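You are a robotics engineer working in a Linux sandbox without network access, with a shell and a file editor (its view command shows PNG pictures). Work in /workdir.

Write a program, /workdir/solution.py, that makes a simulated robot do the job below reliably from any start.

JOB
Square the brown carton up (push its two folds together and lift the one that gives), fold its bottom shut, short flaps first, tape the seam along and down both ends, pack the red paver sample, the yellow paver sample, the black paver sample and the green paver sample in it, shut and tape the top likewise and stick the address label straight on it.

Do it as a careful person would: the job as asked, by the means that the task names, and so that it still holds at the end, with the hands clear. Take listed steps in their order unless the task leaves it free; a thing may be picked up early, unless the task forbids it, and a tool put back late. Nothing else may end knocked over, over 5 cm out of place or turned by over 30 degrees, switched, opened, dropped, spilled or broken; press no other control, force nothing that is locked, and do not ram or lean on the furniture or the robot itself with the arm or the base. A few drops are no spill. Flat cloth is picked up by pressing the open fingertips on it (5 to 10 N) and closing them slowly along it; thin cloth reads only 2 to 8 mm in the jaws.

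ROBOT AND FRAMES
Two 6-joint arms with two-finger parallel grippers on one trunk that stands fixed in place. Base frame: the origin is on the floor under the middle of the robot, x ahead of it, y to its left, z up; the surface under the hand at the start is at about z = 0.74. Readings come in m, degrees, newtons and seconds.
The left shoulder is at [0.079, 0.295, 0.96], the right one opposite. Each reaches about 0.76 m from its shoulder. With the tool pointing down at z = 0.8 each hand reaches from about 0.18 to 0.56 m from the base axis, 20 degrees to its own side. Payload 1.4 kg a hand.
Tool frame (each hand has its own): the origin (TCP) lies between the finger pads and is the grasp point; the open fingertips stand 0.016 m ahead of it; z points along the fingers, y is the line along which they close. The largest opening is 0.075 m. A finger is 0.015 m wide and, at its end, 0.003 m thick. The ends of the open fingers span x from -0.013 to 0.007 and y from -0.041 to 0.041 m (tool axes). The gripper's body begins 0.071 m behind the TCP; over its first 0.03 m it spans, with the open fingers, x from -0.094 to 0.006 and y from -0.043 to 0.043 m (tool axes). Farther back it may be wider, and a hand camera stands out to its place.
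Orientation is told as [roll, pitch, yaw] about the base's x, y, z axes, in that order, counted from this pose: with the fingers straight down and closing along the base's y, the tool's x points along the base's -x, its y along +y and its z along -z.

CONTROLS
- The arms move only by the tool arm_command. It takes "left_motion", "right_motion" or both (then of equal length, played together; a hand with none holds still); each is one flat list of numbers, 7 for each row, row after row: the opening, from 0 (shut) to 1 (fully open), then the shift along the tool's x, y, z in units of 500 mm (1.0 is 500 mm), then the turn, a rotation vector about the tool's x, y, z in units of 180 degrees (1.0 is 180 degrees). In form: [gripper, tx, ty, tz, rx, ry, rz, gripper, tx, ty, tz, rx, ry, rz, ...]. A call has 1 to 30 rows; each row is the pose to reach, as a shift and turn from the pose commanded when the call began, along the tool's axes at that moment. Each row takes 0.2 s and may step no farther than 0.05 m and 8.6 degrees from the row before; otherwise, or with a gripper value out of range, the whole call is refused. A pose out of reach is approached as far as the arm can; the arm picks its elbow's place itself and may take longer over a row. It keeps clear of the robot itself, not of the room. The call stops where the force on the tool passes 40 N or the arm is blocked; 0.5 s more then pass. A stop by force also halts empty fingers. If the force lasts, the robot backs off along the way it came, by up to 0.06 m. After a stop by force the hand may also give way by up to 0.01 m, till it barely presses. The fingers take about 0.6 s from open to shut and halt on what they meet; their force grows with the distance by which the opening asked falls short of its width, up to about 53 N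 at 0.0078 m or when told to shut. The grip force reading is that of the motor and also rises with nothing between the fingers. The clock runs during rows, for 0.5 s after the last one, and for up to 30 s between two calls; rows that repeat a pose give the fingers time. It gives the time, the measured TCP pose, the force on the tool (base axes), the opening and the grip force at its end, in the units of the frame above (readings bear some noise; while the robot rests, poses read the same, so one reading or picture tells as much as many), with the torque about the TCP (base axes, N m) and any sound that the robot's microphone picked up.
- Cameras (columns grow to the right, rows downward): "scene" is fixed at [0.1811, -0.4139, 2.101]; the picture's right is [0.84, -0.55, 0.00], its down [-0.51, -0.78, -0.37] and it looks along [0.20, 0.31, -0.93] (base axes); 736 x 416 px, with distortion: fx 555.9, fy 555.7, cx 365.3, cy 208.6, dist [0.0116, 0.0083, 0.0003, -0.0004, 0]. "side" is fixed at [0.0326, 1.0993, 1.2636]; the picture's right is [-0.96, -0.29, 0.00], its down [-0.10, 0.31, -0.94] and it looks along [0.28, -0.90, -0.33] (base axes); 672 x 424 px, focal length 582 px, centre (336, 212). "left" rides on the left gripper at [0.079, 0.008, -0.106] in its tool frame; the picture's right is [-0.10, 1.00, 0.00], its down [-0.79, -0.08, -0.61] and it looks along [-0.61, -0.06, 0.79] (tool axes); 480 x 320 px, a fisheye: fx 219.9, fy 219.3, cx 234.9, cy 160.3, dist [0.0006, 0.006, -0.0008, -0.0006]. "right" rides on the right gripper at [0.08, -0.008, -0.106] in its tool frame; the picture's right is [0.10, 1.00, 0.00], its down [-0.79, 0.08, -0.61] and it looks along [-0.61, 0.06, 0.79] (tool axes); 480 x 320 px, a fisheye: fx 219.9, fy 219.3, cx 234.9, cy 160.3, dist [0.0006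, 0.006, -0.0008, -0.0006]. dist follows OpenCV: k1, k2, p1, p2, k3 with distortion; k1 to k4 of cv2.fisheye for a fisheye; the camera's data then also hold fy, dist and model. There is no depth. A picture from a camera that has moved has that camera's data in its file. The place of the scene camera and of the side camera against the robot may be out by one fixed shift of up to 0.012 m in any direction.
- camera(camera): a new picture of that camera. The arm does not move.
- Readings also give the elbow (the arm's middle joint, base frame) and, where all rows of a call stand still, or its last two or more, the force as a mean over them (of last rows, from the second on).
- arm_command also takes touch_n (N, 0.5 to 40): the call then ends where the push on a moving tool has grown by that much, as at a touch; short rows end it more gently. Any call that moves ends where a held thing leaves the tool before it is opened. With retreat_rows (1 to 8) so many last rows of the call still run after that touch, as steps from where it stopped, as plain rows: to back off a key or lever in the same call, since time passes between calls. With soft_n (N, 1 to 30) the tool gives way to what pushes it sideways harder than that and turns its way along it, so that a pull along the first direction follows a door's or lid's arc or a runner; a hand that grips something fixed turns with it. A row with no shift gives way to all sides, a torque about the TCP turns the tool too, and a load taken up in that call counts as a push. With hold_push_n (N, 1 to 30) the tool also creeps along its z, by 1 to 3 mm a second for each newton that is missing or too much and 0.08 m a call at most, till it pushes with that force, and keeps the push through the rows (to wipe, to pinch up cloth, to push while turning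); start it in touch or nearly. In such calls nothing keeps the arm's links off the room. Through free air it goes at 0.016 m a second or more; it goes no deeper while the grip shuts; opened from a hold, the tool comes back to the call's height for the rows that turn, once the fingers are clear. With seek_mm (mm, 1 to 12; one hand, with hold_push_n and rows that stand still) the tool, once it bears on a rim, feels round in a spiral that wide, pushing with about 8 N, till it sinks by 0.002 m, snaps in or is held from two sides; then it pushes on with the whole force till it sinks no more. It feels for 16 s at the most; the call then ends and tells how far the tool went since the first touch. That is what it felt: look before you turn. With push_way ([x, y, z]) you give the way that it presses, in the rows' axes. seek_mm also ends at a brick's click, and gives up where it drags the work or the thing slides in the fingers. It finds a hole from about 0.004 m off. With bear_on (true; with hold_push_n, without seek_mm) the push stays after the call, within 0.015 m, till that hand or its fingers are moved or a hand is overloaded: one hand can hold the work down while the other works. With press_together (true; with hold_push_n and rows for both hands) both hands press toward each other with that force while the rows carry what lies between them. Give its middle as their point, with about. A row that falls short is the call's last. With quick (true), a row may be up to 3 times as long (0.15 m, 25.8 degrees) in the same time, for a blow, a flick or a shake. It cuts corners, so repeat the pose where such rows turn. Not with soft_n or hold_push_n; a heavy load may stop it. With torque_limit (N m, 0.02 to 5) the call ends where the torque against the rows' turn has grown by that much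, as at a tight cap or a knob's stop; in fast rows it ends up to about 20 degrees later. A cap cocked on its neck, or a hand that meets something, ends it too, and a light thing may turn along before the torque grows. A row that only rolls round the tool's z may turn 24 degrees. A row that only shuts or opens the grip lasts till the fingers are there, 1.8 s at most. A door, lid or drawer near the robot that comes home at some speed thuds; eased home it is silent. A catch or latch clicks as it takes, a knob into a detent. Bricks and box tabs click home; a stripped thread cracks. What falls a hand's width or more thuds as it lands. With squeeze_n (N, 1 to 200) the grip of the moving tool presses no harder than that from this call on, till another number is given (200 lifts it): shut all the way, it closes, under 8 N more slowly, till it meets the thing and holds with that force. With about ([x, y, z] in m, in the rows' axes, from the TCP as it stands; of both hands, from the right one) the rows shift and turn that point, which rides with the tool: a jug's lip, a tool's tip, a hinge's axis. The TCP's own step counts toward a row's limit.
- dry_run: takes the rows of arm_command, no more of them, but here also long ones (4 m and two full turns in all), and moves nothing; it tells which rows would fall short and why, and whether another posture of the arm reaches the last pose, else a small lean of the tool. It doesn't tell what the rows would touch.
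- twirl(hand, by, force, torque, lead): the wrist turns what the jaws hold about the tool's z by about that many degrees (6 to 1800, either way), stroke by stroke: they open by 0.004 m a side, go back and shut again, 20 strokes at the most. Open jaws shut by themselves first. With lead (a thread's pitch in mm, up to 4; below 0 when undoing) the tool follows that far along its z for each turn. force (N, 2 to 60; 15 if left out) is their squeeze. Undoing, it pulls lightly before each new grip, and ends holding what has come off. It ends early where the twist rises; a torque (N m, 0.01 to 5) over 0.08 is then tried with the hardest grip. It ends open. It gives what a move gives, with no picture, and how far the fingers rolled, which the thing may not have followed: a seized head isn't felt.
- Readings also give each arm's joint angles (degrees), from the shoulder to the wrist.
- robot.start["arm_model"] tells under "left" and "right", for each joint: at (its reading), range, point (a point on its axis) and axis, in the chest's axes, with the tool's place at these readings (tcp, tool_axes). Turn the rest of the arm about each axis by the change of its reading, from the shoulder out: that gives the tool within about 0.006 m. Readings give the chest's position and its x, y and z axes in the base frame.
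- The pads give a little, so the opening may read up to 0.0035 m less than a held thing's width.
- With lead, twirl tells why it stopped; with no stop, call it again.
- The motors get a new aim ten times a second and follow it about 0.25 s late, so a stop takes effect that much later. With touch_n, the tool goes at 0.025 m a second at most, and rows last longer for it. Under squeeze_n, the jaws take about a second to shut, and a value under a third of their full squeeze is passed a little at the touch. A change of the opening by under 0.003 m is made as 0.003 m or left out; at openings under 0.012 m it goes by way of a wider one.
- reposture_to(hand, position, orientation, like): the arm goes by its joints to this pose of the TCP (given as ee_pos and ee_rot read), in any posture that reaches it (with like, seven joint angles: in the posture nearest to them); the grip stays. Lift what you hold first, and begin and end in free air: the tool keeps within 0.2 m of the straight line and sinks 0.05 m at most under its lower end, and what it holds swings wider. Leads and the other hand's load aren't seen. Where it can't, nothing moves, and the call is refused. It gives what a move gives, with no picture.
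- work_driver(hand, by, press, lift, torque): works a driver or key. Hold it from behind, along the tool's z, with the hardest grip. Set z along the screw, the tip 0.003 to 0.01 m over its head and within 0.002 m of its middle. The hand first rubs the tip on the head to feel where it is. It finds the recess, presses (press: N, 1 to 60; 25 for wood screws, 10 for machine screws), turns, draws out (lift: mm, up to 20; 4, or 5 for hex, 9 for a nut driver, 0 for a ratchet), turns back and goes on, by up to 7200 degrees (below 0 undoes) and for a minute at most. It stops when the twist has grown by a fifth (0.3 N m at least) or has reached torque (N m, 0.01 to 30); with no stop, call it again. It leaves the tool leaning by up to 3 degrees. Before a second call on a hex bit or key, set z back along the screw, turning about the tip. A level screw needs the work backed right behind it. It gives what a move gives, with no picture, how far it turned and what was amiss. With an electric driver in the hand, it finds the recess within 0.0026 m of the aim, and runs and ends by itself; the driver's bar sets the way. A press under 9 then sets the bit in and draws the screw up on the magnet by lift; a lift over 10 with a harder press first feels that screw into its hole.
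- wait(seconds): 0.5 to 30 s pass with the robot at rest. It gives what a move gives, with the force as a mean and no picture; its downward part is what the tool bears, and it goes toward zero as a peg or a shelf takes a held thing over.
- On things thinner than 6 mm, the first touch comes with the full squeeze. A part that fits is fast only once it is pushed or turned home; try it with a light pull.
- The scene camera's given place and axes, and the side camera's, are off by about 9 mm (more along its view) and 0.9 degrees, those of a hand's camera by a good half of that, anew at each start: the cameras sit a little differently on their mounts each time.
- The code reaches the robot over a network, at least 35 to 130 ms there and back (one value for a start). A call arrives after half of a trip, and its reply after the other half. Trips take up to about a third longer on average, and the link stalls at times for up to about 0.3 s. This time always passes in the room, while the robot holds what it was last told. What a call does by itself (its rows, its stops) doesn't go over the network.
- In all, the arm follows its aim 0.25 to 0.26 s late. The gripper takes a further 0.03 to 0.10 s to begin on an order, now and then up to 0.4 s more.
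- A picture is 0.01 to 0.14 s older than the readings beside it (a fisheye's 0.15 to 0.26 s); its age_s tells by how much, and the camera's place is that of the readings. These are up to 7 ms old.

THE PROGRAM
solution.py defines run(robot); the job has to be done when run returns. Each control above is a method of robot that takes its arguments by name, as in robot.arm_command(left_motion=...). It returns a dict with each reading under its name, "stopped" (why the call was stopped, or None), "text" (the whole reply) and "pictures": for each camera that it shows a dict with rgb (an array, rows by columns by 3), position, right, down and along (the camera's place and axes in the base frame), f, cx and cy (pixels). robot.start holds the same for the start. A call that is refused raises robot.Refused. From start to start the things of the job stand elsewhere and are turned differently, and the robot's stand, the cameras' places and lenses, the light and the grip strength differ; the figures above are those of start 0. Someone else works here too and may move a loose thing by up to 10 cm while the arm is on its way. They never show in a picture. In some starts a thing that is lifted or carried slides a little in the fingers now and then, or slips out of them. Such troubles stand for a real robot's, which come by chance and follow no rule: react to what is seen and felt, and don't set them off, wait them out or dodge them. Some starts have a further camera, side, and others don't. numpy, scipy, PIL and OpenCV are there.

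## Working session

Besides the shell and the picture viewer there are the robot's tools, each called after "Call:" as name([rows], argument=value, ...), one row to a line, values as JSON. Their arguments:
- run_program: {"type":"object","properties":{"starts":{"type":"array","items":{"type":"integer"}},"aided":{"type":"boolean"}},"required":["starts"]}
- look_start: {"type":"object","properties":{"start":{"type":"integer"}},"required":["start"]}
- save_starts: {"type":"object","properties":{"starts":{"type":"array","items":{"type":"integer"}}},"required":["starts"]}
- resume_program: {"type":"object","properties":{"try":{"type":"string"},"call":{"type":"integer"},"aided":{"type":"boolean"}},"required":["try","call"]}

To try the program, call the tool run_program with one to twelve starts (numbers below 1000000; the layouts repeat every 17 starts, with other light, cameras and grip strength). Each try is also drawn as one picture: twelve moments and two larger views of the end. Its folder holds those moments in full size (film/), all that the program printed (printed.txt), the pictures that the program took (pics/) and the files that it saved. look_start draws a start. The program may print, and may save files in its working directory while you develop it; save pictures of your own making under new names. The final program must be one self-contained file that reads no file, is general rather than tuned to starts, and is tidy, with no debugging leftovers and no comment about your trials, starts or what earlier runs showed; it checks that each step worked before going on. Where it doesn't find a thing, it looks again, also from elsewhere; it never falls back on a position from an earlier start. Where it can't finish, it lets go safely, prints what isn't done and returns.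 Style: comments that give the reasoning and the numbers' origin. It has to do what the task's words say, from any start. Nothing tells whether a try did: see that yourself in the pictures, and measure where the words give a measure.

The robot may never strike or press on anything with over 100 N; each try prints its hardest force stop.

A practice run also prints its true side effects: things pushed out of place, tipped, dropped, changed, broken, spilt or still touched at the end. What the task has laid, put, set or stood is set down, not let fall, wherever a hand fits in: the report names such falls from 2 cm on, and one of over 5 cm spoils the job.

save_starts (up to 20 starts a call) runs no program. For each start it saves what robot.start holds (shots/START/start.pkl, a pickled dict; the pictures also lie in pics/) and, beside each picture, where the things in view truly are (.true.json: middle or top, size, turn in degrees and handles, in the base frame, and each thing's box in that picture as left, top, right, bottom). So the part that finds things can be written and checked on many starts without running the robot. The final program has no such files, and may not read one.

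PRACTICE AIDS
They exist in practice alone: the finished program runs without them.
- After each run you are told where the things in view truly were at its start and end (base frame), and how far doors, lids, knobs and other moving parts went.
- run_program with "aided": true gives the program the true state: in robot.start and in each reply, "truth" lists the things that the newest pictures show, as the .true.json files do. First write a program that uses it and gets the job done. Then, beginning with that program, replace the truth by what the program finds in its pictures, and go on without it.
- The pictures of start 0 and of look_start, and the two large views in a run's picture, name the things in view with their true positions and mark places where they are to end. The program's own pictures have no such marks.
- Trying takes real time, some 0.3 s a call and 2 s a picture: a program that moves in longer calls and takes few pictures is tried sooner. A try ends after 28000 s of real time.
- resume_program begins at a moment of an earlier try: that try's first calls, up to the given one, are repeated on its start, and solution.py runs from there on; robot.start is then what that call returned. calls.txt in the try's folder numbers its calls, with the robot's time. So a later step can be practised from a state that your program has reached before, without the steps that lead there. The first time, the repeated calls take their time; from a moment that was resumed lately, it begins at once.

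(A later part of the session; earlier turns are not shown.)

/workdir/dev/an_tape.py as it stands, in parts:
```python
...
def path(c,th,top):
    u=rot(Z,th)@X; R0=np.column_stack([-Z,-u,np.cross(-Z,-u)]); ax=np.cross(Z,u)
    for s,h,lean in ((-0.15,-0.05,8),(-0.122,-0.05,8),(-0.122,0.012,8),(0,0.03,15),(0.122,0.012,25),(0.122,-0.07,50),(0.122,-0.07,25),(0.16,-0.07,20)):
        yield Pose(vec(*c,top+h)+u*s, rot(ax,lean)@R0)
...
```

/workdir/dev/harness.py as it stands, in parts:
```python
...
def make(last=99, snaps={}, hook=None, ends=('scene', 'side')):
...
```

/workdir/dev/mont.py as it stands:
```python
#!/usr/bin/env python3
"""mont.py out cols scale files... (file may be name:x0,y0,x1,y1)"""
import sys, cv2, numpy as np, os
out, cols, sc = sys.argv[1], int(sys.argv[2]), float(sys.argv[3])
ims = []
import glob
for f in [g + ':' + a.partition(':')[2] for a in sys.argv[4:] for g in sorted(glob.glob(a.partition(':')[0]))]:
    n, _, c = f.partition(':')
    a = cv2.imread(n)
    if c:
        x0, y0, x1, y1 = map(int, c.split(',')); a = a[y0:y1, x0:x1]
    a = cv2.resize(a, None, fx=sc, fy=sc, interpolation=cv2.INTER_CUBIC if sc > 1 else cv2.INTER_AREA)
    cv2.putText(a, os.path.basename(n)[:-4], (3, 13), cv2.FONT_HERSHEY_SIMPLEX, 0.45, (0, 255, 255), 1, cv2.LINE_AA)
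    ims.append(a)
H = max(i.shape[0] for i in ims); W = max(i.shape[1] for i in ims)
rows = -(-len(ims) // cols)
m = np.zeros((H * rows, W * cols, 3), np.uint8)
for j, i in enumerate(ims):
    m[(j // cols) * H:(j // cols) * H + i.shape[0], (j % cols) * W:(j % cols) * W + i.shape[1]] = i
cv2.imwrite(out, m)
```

View /workdir/runs/091_start151/film.png

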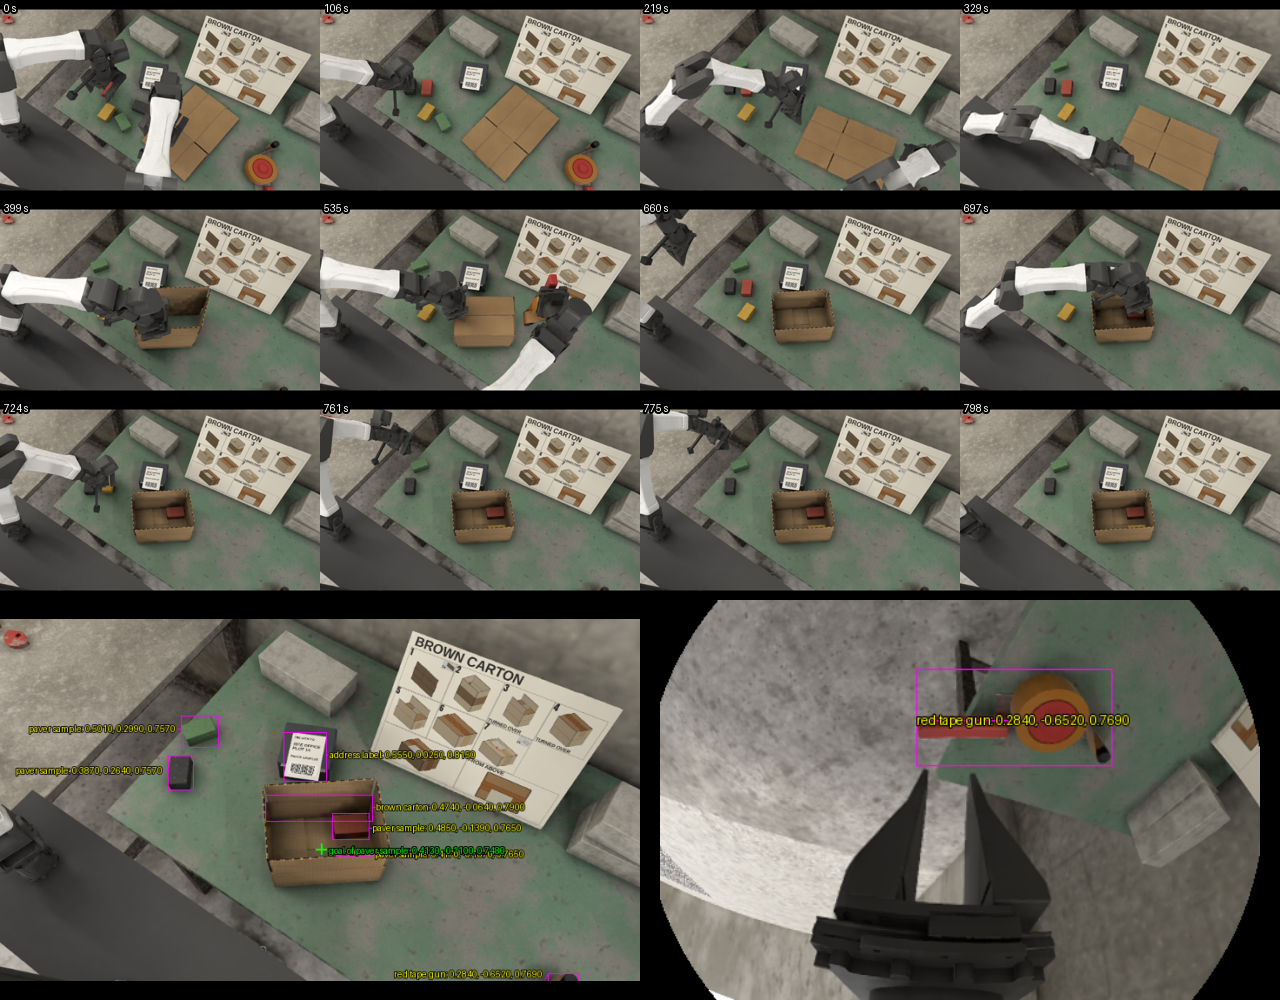

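```bash
cd /workdir; P=runs/091_start151/pics; python dev/mont.py v/a.png 3 0.85 "$P/401_scene.png" "$P/403_scene.png" "$P/404_left.png" "$P/406_scene.png" "$P/407_left.png" "$P/409_scene.png" "$P/410_left.png" "$P/412_scene.png" "$P/413_left.png" ; cat dev/see.py
```

```text
from flaps import *
from collections import namedtuple
from scipy.optimize import minimize

# ======== Finding things: a known shape is laid over the pixels of its colour ========

# Lowest and highest log_colour of each kind of surface, lit or shaded. They count from the table's green, which takes out the camera's cast.
COLOURS = {'card': ((-1.6, -0.24, 0.28), (0.5, 0.02, 1.4)), 'red': ((-1.3, -0.9, 0.34), (0.4, -0.24, 1.6)),
           'yellow': ((-0.8, 0.02, 0.5), (0.7, 0.4, 1.6)), 'green': ((-0.9, 0.07, -0.15), (0.4, 0.4, 0.3)),
           'black': ((-1.7, -0.3, -0.07), (-0.17, -0.09, 0.2)), 'white': ((0.35, -0.3, -0.25), (2, 0, 0.25)),
           'table': ((-0.75, -0.22, -0.13), (0.35, 0.07, 0.25))}
BLEND = vec(0.12, 0.05, 0.1)        # the limits are soft by about the pictures' grain


def likeness(picture, kind):
    low, high = (np.float32(v) for v in COLOURS[kind])
    inside = (np.minimum(picture.colour - low, high - picture.colour) / np.float32(BLEND)).min(-1)
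    return np.clip(inside + 0.5, 0, 1)


def evidence(picture, kind):
    """+1 where a pixel speaks for a thing of that kind, -1 where against it, 0 where an arm is in the way.
    Tape, label and pavers may cover the card, so only the table speaks against that."""
    own = likeness(picture, kind)
    against = np.minimum(likeness(picture, 'table'), 1 - own) if kind == 'card' else 1 - own
    return (own - against) * picture.free


def table_green(pictures):
    """The colour of the table's paint as one camera shows it: the greener half of the bare table."""
    grid, found = Grid(0.004), []
    for p in pictures:
        C = blur(log_colour(p.sample(p.rgb, grid.points(TABLE))), 1.0)
        C = C[table_mask(C) & (np.linalg.norm(grid.xy - p.pose.p[:2], axis=-1) < 1.6 * (p.pose.p[2] - TABLE))]
        found.append(C[C[:, 1] >= np.median(C[:, 1])] if len(C) else C)
    return np.median(np.concatenate(found), 0)


def prepare(picture, green, balls):
    """Give a picture its colours, counted from the table's, and mark the pixels that the arms (balls) leave free."""
    C = log_colour(picture.rgb) - np.float32(green)
    S = blur(C, 2.0)
    table = (np.abs(S[..., 1]) < 0.04) & (np.abs(S[..., 2]) < 0.07)
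    if picture.fisheye and table.mean() > 0.03:     # the hand cameras set their exposure anew for each picture
        C[..., 0] -= np.percentile(S[..., 0][table], 55)
    near = np.linalg.norm(balls[:, None, :3] - balls[:, :3], axis=-1) < 0.05
    balls = ((balls[:, None] + balls) / 2)[np.triu(near)]       # a ball between any two neighbours fills the gaps
    local = picture.pose.inv() @ balls[:, :3]
    free = np.ones(C.shape[:2], np.uint8)
    for (u, v), r, d, z in zip(picture.lens(local), balls[:, 3], np.linalg.norm(local, axis=1), local[:, 2]):
        if z > 0.25 * d and d > r + 0.03:
            cv2.circle(free, (int(u), int(v)), int(picture.f[0] * (r + 0.004 + 0.006 * d) / d * 1.1), 0, -1)
    if picture.fisheye:     # the lens darkens toward its rim
        v, u = np.indices(free.shape)
        free[np.hypot(u - picture.c[0], v - picture.c[1]) > 1.03 * picture.f[0]] = 0
    picture.colour, picture.free = C, free.astype(np.float32)
    return picture


class Window:
    """A picture's evidence as a plain pinhole camera at its place sees it, aimed at a ball of the room; a pixel there is step wide."""

    def __init__(self, picture, kind, centre, radius, step):
        z = centre - picture.pose.p
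        d = np.linalg.norm(z)
        x = unit(np.cross(picture.pose.R[:, 1], z))
        self.pose, self.f = Pose(picture.pose.p, np.column_stack([x, np.cross(z / d, x), z / d])), d / step
        self.half = int(self.f * min(radius / np.sqrt(max(d * d - radius * radius, 1e-6)), 1.5))
        v, u = np.indices((2 * self.half + 1,) * 2) - self.half
        self.image = picture.sample(evidence(picture, kind), self.pose @ np.stack([u, v, 0 * u + self.f], -1))

    def cover(self, parts):
        mask = np.zeros(self.image.shape, np.uint8)
        for part in parts:
            P = (part - self.pose.p) @ self.pose.R
            uv = (P[:, :2] / np.maximum(P[:, 2:], 0.01) * self.f + self.half) * 16
            cv2.fillConvexPoly(mask, cv2.convexHull(uv.astype(np.int32)), 1, shift=4)
        return mask > 0


Fit = namedtuple('Fit', 'pose values share area')


def fit(pictures, kind, shape, guess, extra=()):
    """The pose on the table, within about 0.03 m of the guess, at which shape(*values) best covers the pixels of its kind.
    extra holds the guess and the spread of each value, in degrees. share tells how much of the visible thing has its colour."""
    parts = shape(*(e[0] for e in extra))
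    points = np.concatenate(parts)
    centre = (points.min(0) + points.max(0)) / 2
    size = np.linalg.norm(points - centre, axis=1).max()
    step = 0.0005 + size / 200
    windows = [Window(p, kind, guess @ centre, size + 0.03, step) for p in pictures]
    scale = vec(0.01, 0.01, np.degrees(0.01 / size), *(e[1] for e in extra))

    def place(z):
        x = z * scale
        return guess @ Pose().turned(Z, x[2], centre).shifted(x[0], x[1], 0), x[3:] + [e[0] for e in extra]

    def covered(z):
        T, values = place(z)
        there = [T @ p for p in (shape(*values) if extra else parts)]
        return np.concatenate([w.image[w.cover(there)] for w in windows])

    def cost(z):
        """What the pictures leave open stays near the guess: a step of one scale costs as much as a strip 1 mm wide along the thing."""
        return np.hypot(z, 0.3).sum() * size * 0.001 / step ** 2 - covered(z).sum()
    z = np.zeros(len(scale))
    for wide in (1.5, 0.5):
        z = minimize(cost, z, method='Nelder-Mead', options=dict(initial_simplex=np.r_[[z], z + wide * np.eye(len(z))], xatol=0.03, fatol=1e9)).x
    w = covered(z)
    seen = max(np.abs(w).sum(), 0.2 * len(w) / len(windows), 1)     # a thing of which less than a fifth shows is not seen
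    return Fit(*place(z), w[w > 0].sum() / seen, w.sum() * step ** 2)


def search(pictures, kind, parts, turns, allowed, skip=()):
    """The best place for a thing: where the outline of its top has its colour inside and not around it.
    allowed(xy) tells the places to be considered; skip lists blocks that it cannot be in."""
    grid = Grid(0.004, (0.12, 0.85))
    P = grid.points(TABLE + max(p[:, 2].max() for p in parts))
    total, weight = 0, 0.3
    for p in pictures:
        steep = np.float32(np.linalg.norm(P[..., :2] - p.pose.p[:2], axis=-1) < 1.2 * (p.pose.p[2] - P[0, 0, 2]))
        total, weight = total + p.sample(evidence(p, kind), P) * steep, weight + p.sample(p.free, P) * steep
    seen = np.float32(total / weight)
    for T, half in skip:
        seen[(np.abs((P - T.p) @ T.R)[..., :2] < half[:2]).all(-1)] = -0.3
    n = int(max(np.linalg.norm(p[:, :2], axis=1).max() for p in parts) / grid.step) + 5
    peaks, barred = [], ~allowed(grid.xy)
    for yaw in turns:
        inside = np.zeros((2 * n + 1,) * 2, np.uint8)
        for p in parts:
            cv2.fillConvexPoly(inside, cv2.convexHull(np.int32(np.round((p @ rot(Z, yaw).T)[:, 1::-1] / grid.step)) + n), 1)
        ring = np.float32(dilate(inside, 4) & ~dilate(inside, 1))
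        score = cv2.filter2D(seen, -1, inside / np.float32(inside.sum()) - 0.6 * ring / ring.sum(), borderType=cv2.BORDER_CONSTANT) - 9 * barred
        peaks.append((score.max(), *grid.xy[np.unravel_index(score.argmax(), score.shape)], yaw))
    return on_table(*max(peaks)[1:])


def table_limits(scene):
    """x of the table's near edge (the first row of the map that is largely green) and of the white board behind the work."""
    grid = Grid(0.004, (0.12, 0.9), (-0.45, 0.3))
    P, x = grid.points(TABLE), grid.xy[:, 0, 0]
    green = scene.sample(np.float32(blur(scene.colour, 1.0)[..., 1] > -0.08), P).mean(1)
    white = scene.sample(likeness(scene, 'white') * scene.free, P)[:, grid.xy[0, :, 1] < -0.03].mean(1)
    edge = x[np.argmax(green > 0.25)]
    return edge, np.r_[x[(white > 0.15) & (x > edge + 0.35)], edge + 0.5].min()
```

View /workdir/v/a.png

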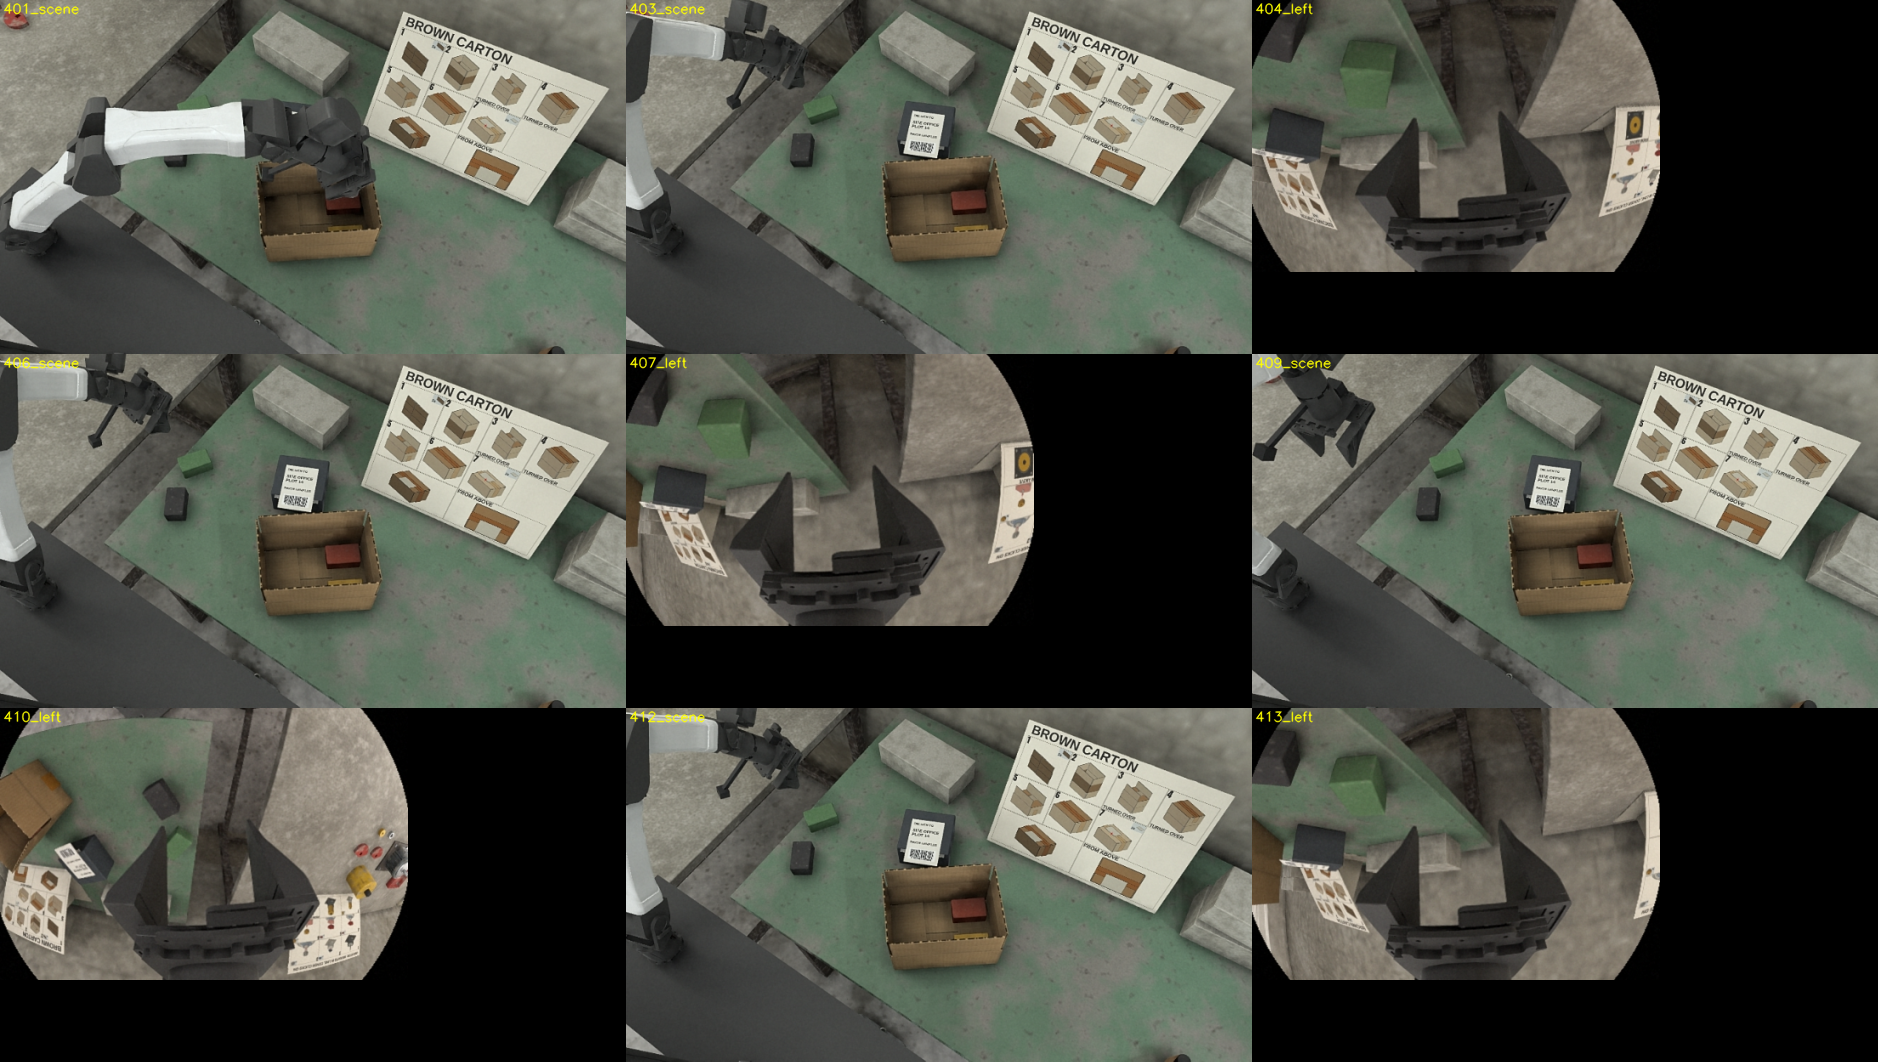

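```bash
cd /workdir; P=runs/091_start152/pics; Q=runs/091_start148/pics; python dev/mont.py v/a.png 3 0.85 "$P/226_scene.png" "$P/244_scene.png" "$P/245_right.png" "$P/263_scene.png" "$P/314_scene.png" "$P/333_scene.png" "$Q/473_scene.png" "$Q/474_right.png" "$Q/491_scene.png" "$Q/506_scene.png" "$Q/539_scene.png" "$Q/557_scene.png"; awk 'NR>432 && NR<475{printf "%s %s %s;", $1,$2,substr($4,1,3)}' runs/091_start148/calls.txt; ls runs/091_start148/film runs/091_start152/film | tr '\n' ' '
```

```text
433 807.5 arm;434 809.3 arm;435 810.8 arm;436 812.2 arm;437 813.7 arm;438 815.5 arm;439 822.8 arm;440 824.2 arm;441 824.2 cam;442 824.3 cam;443 825.9 arm;444 827.2 arm;445 828.6 arm;446 831.3 arm;447 833.3 arm;448 834.7 arm;449 836.1 arm;450 841.6 arm;451 844.6 arm;452 849.2 arm;453 852.8 arm;454 854.1 arm;455 855.5 arm;456 857.9 arm;457 859.2 arm;458 861.0 arm;459 861.0 cam;460 861.1 cam;461 862.4 arm;462 862.5 cam;463 862.5 cam;464 863.8 arm;465 865.1 arm;466 866.5 arm;467 868.2 arm;468 869.6 arm;469 871.0 arm;470 872.5 arm;471 874.3 arm;472 881.6 arm;473 882.7 arm;474 882.8 cam;runs/091_start148/film: 00_0s.png 01_97s.png 02_234s.png 03_382s.png 04_499s.png 05_566s.png 06_625s.png 07_661s.png 08_744s.png 09_803s.png 10_920s.png 11_996s.png  runs/091_start152/film: 00_0s.png 01_46s.png 02_99s.png 03_134s.png 04_177s.png 05_242s.png 06_335s.png 07_384s.png 08_425s.png 09_464s.png 10_526s.png 11_606s.png 
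```

View /workdir/v/a.png

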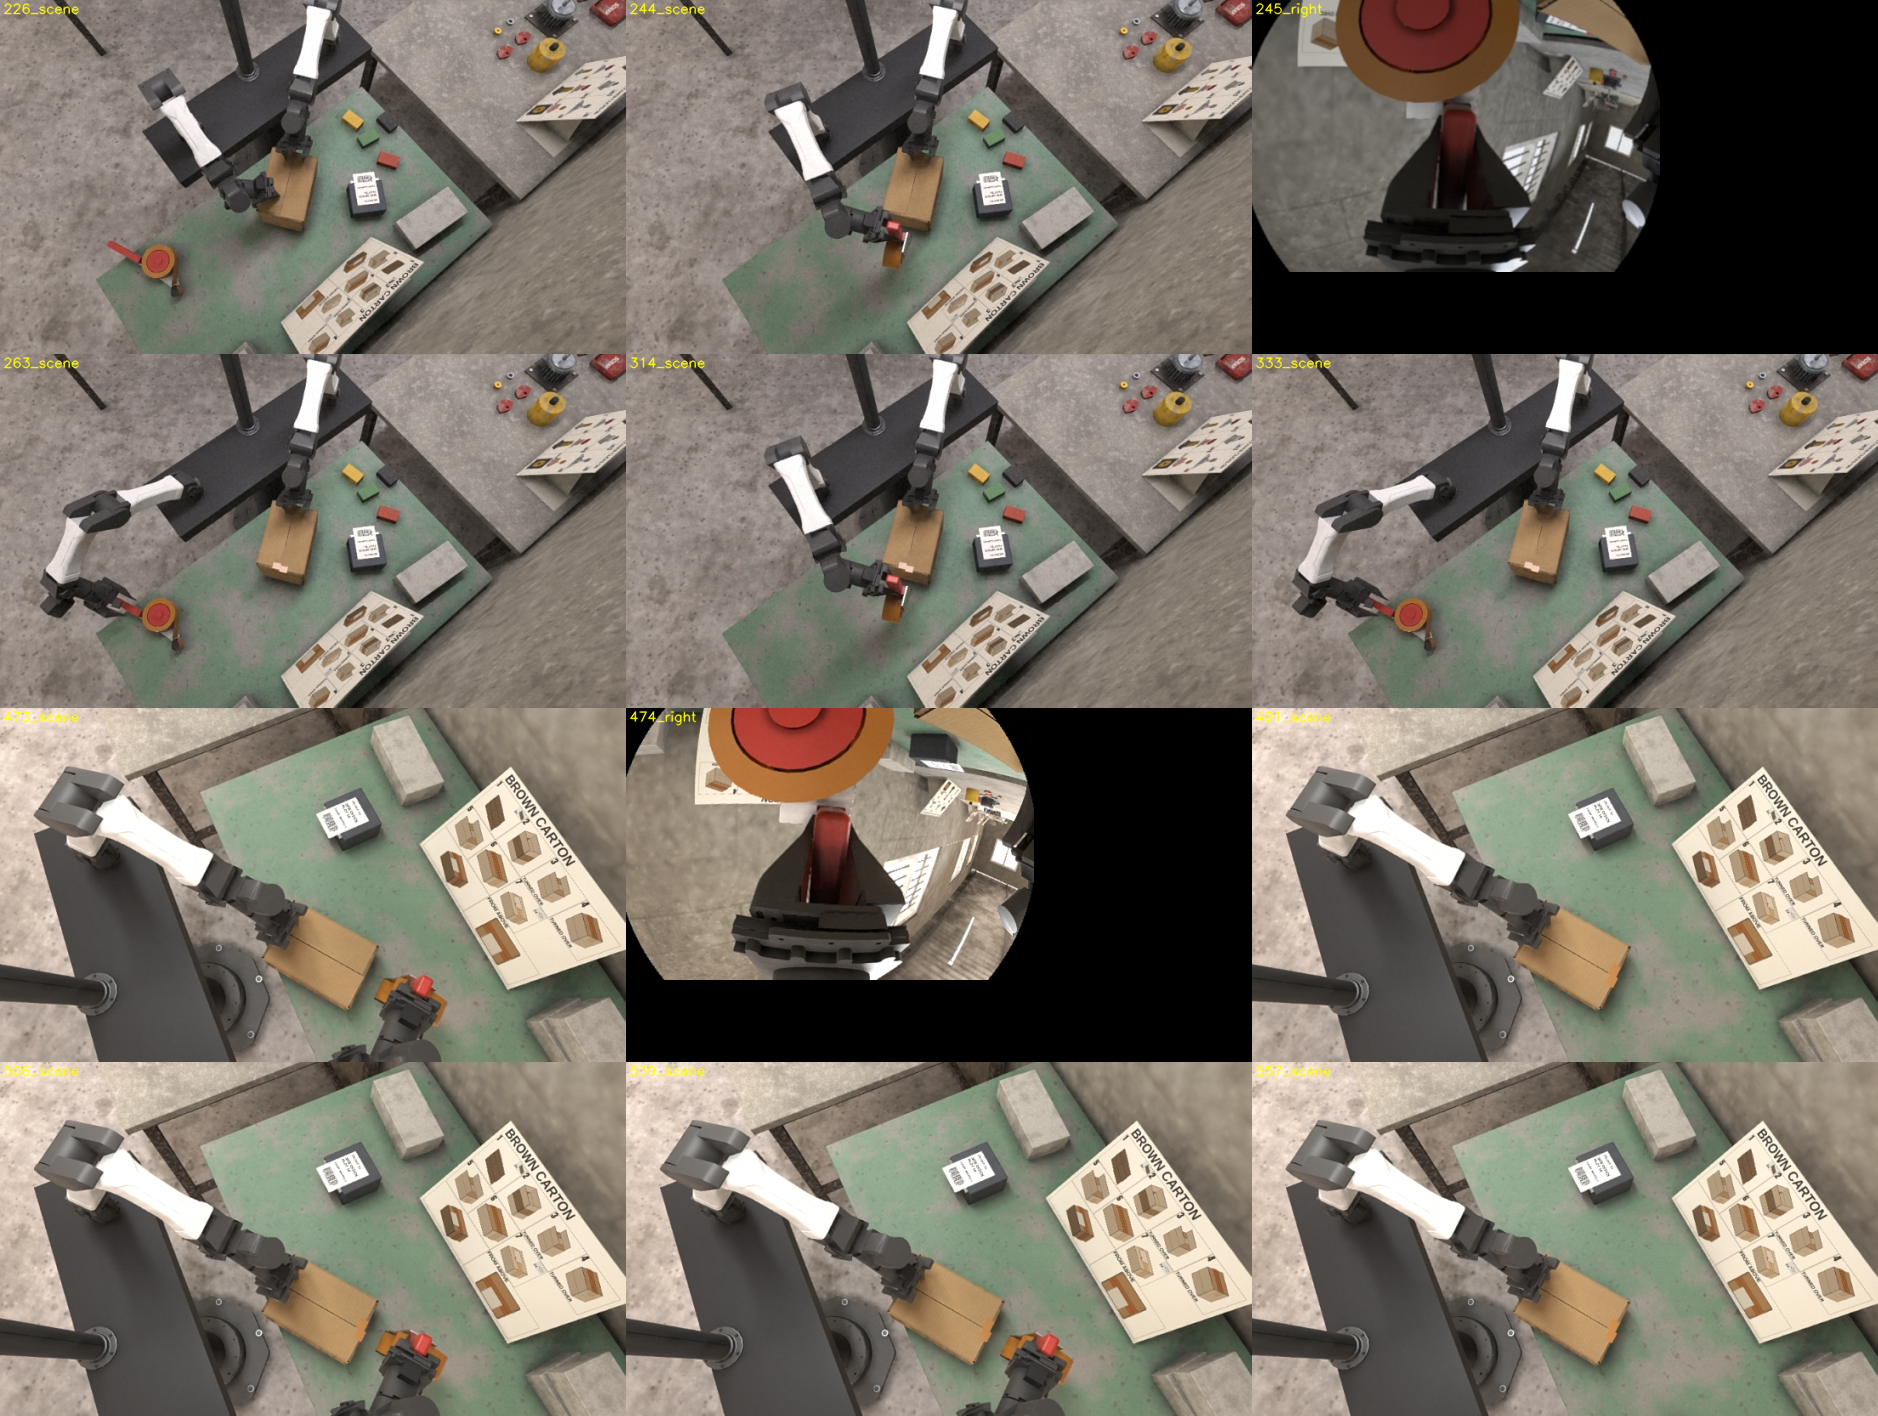

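```bash
cd /workdir; ls runs/091_start14[78]/pics/000* runs/091_start152/pics/000* | grep png | tr '\n' ' '; cat dev/show.py; cat > solution.py <<'E'
import sys; sys.path.insert(0,'/workdir/dev'); import harness; harness.J['legs']=False
run = harness.make(last=6, snaps={'roll_right_half': ('side',), 'roll_left_half': ('side',)}, ends=('scene',))
E
```

```text
runs/091_start147/pics/000_left.png runs/091_start147/pics/000_right.png runs/091_start147/pics/000_scene.png runs/091_start147/pics/000_side.png runs/091_start148/pics/000_left.png runs/091_start148/pics/000_right.png runs/091_start148/pics/000_scene.png runs/091_start148/pics/000_side.png runs/091_start152/pics/000_left.png runs/091_start152/pics/000_right.png runs/091_start152/pics/000_scene.png runs/091_start152/pics/000_side.png """Compact view of a run's log: python dev/show.py RUN [from-regex] [max lines]"""
import sys, re, glob
d = sorted(glob.glob('/workdir/runs/' + (sys.argv[1] if len(sys.argv) > 1 else '') + '*'))[-1]
lines = open(d + '/log.txt').read().split('\n'); pat = sys.argv[2] if len(sys.argv) > 2 else ''; n = int(sys.argv[3]) if len(sys.argv) > 3 else 200
i = next((i for i, l in enumerate(lines) if re.search(pat, l)), 0); out = []
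def flaps(l):
    v = dict(re.findall(r'(\w+)=(-?\d+)', l))
    return ' '.join(f'{k}{v[k]}' for k in ('lw', 'rbf', 'lbf', 'fbf', 'Kbf', 'rtf', 'ltf', 'ftf', 'Ktf') if k in v and (abs(int(v[k])) > 2 or k == 'lw'))
for l in lines[i:]:
    if not l.startswith('[') or 'checkpoint' in l and 'crash' in l or 'Traceback' in l: continue
    l = re.sub(r'\[ +', '[', re.sub(r' +', ' ', l))
    if ' snap ' in l:
        m = re.search(r'\((.*?)\)', l); t = ' | ' + (m.group(1).replace('0.', '.') if m else '') + ' ' + flaps(l)
        if out: out[-1] += t
        continue
    if ' ODD ' in l and 'stopped' in l: continue
    if ' FIT ' in l: l = re.sub(r' wall .*', '', l)[:150].replace('0.', '.')
    out.append(l.replace('fold_right_flap', 'SR').replace('fold_left_flap', 'SL').replace('fold_long_flaps', 'G').replace("('err', array(", 'err').replace(' w0.0', '').rstrip()[:190])
print(d); print('\n'.join(out[:n]))
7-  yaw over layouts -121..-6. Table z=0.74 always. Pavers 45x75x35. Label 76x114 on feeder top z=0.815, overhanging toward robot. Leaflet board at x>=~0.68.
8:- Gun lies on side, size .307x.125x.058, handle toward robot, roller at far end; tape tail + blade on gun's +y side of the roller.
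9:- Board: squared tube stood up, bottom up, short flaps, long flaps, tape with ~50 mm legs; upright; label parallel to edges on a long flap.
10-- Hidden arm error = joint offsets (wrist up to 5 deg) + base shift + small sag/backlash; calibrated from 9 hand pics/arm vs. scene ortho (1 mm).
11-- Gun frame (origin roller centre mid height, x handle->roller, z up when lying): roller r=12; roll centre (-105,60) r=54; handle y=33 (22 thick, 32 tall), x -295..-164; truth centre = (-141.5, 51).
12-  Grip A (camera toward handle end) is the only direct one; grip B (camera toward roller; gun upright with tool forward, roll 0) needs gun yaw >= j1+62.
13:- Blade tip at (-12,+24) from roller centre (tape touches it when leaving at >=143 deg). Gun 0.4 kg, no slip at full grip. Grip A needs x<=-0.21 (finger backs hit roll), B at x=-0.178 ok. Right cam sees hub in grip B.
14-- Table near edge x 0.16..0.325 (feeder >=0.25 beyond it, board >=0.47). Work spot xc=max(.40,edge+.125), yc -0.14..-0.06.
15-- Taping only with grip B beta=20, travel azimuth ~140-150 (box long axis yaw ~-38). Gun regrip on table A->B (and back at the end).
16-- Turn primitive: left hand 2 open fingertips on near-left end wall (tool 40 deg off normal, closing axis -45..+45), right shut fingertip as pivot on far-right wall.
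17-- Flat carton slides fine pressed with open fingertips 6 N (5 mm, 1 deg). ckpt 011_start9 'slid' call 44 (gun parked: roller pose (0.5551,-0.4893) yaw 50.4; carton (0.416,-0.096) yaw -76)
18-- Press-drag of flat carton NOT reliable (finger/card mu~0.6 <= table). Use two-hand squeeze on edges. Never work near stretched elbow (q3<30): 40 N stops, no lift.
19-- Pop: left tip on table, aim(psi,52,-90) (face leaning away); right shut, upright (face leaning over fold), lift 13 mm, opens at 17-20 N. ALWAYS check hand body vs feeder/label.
--
```

Call:
run_program(starts=[152,147], aided=true)

```text
start 152: the program ran to its end; ended at 580 s after 339 calls; force stops 1, the hardest at 40 N; side effects: sample carton back bottom is still touched; sample carton front bottom is still touched; picture: runs/092_start152/film.png
truly, at the start (base frame, m): paver sample middle [0.301, -0.005, 0.757], turned -38.0 degrees; brown carton inside top [0.452, -0.169, 0.818], turned -121.0 degrees; paver sample middle [0.319, 0.214, 0.757], turned 101.0 degrees; paver sample middle [0.422, 0.014, 0.757], turned 20.0 degrees; paver sample middle [0.412, 0.211, 0.757], turned 171.0 degrees; address label middle [0.563, 0.047, 0.815], turned -116.0 degrees; brown carton back bottom flap middle [0.337, -0.275, 0.751], turned to 0.0 degrees (shut 90.0, open 0.0); brown carton front bottom flap middle [0.414, -0.146, 0.742], turned to 0.0 degrees (shut 90.0, open 0.0); brown carton left bottom flap middle [0.435, -0.118, 0.748], turned to 0.0 degrees (shut 90.0, open 0.0); brown carton right bottom flap middle [0.322, -0.307, 0.744], turned to -0.0 degrees (shut 90.0, open 0.0); brown carton back wall middle [0.411, -0.319, 0.751], turned to 178.0 degrees (shut 90.0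, open 0.0); brown carton left wall middle [0.506, -0.16, 0.748], turned to 2.0 degrees (shut 90.0, open 0.0); brown carton right wall middle [0.393, -0.35, 0.744], turned to 2.0 degrees (shut 90.0, open 0.0); brown carton back top flap middle [0.485, -0.364, 0.751], turned to 0.0 degrees (shut 90.0, open 0.0); brown carton front top flap middle [0.562, -0.235, 0.742], turned to 0.0 degrees (shut 90.0, open 0.0); brown carton left top flap middle [0.577, -0.203, 0.748], turned to 0.0 degrees (shut 90.0, open 0.0)
truly, at the end (base frame, m): brown carton middle [0.349, -0.211, 0.864], turned -50.0 degrees; paver sample middle [0.523, 0.209, 0.757], turned 123.0 degrees; brown carton inside top [0.408, -0.162, 0.906], turned -50.0 degrees; paver sample middle [0.319, 0.214, 0.757], turned 101.0 degrees; paver sample middle [0.425, 0.312, 0.757], turned 91.0 degrees; paver sample middle [0.412, 0.211, 0.757], turned 171.0 degrees; address label middle [0.562, 0.059, 0.815], turned -123.0 degrees; brown carton left bottom flap middle [0.362, -0.109, 0.908], turned to 90.0 degrees (shut 90.0, open 0.0); brown carton left wall middle [0.339, -0.078, 0.864], turned to 87.5 degrees (shut 90.0, open 0.0); brown carton front bottom flap middle [0.379, -0.186, 0.912], turned to 90.3 degrees (shut 90.0, open 0.0); brown carton back bottom flap middle [0.442, -0.142, 0.912], turned to 90.3 degrees (shut 90.0, open 0.0); red tape gun middle [0.287, -0.664, 0.769], turned 23.0 degrees; brown carton back wall middle [0.471, -0.118, 0.864], turned to 92.5 degrees (shut 90.0, open 0.0); brown carton left top flap middle [0.339, -0.078, 0.781], turned to -0.0 degrees (shut 90.0, open 0.0); brown carton right bottom flap middle [0.459, -0.22, 0.908], turned to 90.0 degrees (shut 90.0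, open 0.0); brown carton back top flap middle [0.471, -0.118, 0.778], turned to 0.4 degrees (shut 90.0, open 0.0)
truly, parts that move: brown carton back bottom flap turns from 90 (shut) to 0 (open) degrees: 0 at the start, -22 to 90.3 on the way, 90.3 at the end; brown carton front bottom flap turns from 90 (shut) to 0 (open) degrees: 0 at the start, -0.9 to 90.3 on the way, 90.3 at the end; brown carton left bottom flap turns from 90 (shut) to 0 (open) degrees: 0 at the start, -0.8 to 124.8 on the way, 90 at the end; brown carton right bottom flap turns from 90 (shut) to 0 (open) degrees: -0 at the start, -0 to 114.8 on the way, 90 at the end; brown carton back wall turns from 90 (shut) to 0 (open) degrees: 178 at the start, 45 to 178 on the way, 92.5 at the end; brown carton left wall turns from 90 (shut) to 0 (open) degrees: 2 at the start, 2 to 135 on the way, 87.5 at the end; brown carton right wall turns from 90 (shut) to 0 (open) degrees: 2 at the start, 2 to 135 on the way, 87.4 at the end; brown carton back top flap turns from 90 (shut) to 0 (open) degrees: 0 at the start, -0.2 to 0.7 on the way, 0.4 at the end
FAILED 6 tape the bottom ['tape:1035'] Failed('the tape does not stick all along')

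start 147: the program ran to its end; ended at 439 s after 235 calls; force stops 0; side effects: none; picture: runs/092_start147/film.png
truly, at the start (base frame, m): brown carton middle [0.489, -0.1, 0.742], turned -66.0 degrees; paver sample middle [0.386, 0.129, 0.757], turned 28.0 degrees; brown carton inside top [0.45, -0.117, 0.818], turned -66.0 degrees; paver sample middle [0.511, 0.338, 0.757], turned 62.0 degrees; paver sample middle [0.461, 0.241, 0.757], turned 148.0 degrees; paver sample middle [0.346, 0.229, 0.757], turned -84.0 degrees; address label middle [0.598, 0.167, 0.815], turned -88.0 degrees; brown carton left bottom flap middle [0.399, -0.101, 0.748], turned to 0.0 degrees (shut 90.0, open 0.0); brown carton front bottom flap middle [0.41, -0.135, 0.742], turned to 0.0 degrees (shut 90.0, open 0.0); brown carton left wall middle [0.475, -0.068, 0.748], turned to 2.0 degrees (shut 90.0, open 0.0); brown carton back bottom flap middle [0.47, -0.272, 0.751], turned to 0.0 degrees (shut 90.0, open 0.0); brown carton left top flap middle [0.55, -0.034, 0.748], turned to 0.0 degrees (shut 90.0, open 0.0); label feeder middle [0.624, 0.168, 0.777], turned -88.0 degrees; brown carton front top flap middle [0.568, -0.065, 0.742], turned to 0.0 degrees (shut 90.0, open 0.0); brown carton back wall middle [0.549, -0.237, 0.751], turned to 178.0 degrees (shut 90.0, open 0.0); brown carton right bottom flap middle [0.488, -0.302, 0.744], turned to -0.0 degrees (shut 90.0, open 0.0)
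truly, at the end (base frame, m): brown carton middle [0.344, -0.2, 0.864], turned -48.0 degrees; paver sample middle [0.386, 0.129, 0.757], turned 28.0 degrees; brown carton inside top [0.4, -0.148, 0.906], turned -48.0 degrees; paver sample middle [0.511, 0.338, 0.757], turned 62.0 degrees; paver sample middle [0.461, 0.241, 0.757], turned 148.0 degrees; paver sample middle [0.346, 0.229, 0.757], turned -84.0 degrees; address label middle [0.598, 0.167, 0.815], turned -88.0 degrees; red tape gun middle [0.35, -0.525, 0.769], turned 24.0 degrees; brown carton front top flap middle [0.345, -0.199, 0.778], turned to 2.1 degrees (shut 90.0, open 0.0); brown carton right wall middle [0.478, -0.233, 0.864], turned to 87.4 degrees (shut 90.0, open 0.0); brown carton right top flap middle [0.478, -0.233, 0.782], turned to -0.1 degrees (shut 90.0, open 0.0); brown carton right bottom flap middle [0.453, -0.204, 0.908], turned to 90.0 degrees (shut 90.0, open 0.0); brown carton front bottom flap middle [0.372, -0.174, 0.912], turned to 90.3 degrees (shut 90.0, open 0.0)
truly, parts that move: brown carton left bottom flap turns from 90 (shut) to 0 (open) degrees: 0 at the start, 0 to 123.2 on the way, 90 at the end; brown carton front bottom flap turns from 90 (shut) to 0 (open) degrees: 0 at the start, -0.6 to 90.3 on the way, 90.3 at the end; brown carton left wall turns from 90 (shut) to 0 (open) degrees: 2 at the start, 2 to 135 on the way, 87.4 at the end; brown carton back bottom flap turns from 90 (shut) to 0 (open) degrees: 0 at the start, -19.7 to 90.3 on the way, 90.3 at the end; brown carton left top flap turns from 90 (shut) to 0 (open) degrees: 0 at the start, 0 to 1.3 on the way, 0.8 at the end; brown carton front top flap turns from 90 (shut) to 0 (open) degrees: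 0 at the start, -2.9 to 5.3 on the way, 2.1 at the end; brown carton back wall turns from 90 (shut) to 0 (open) degrees: 178 at the start, 45 to 178 on the way, 92.6 at the end; brown carton right bottom flap turns from 90 (shut) to 0 (open) degrees: -0 at the start, -0 to 115.8 on the way, 90 at the end
done to 6
```

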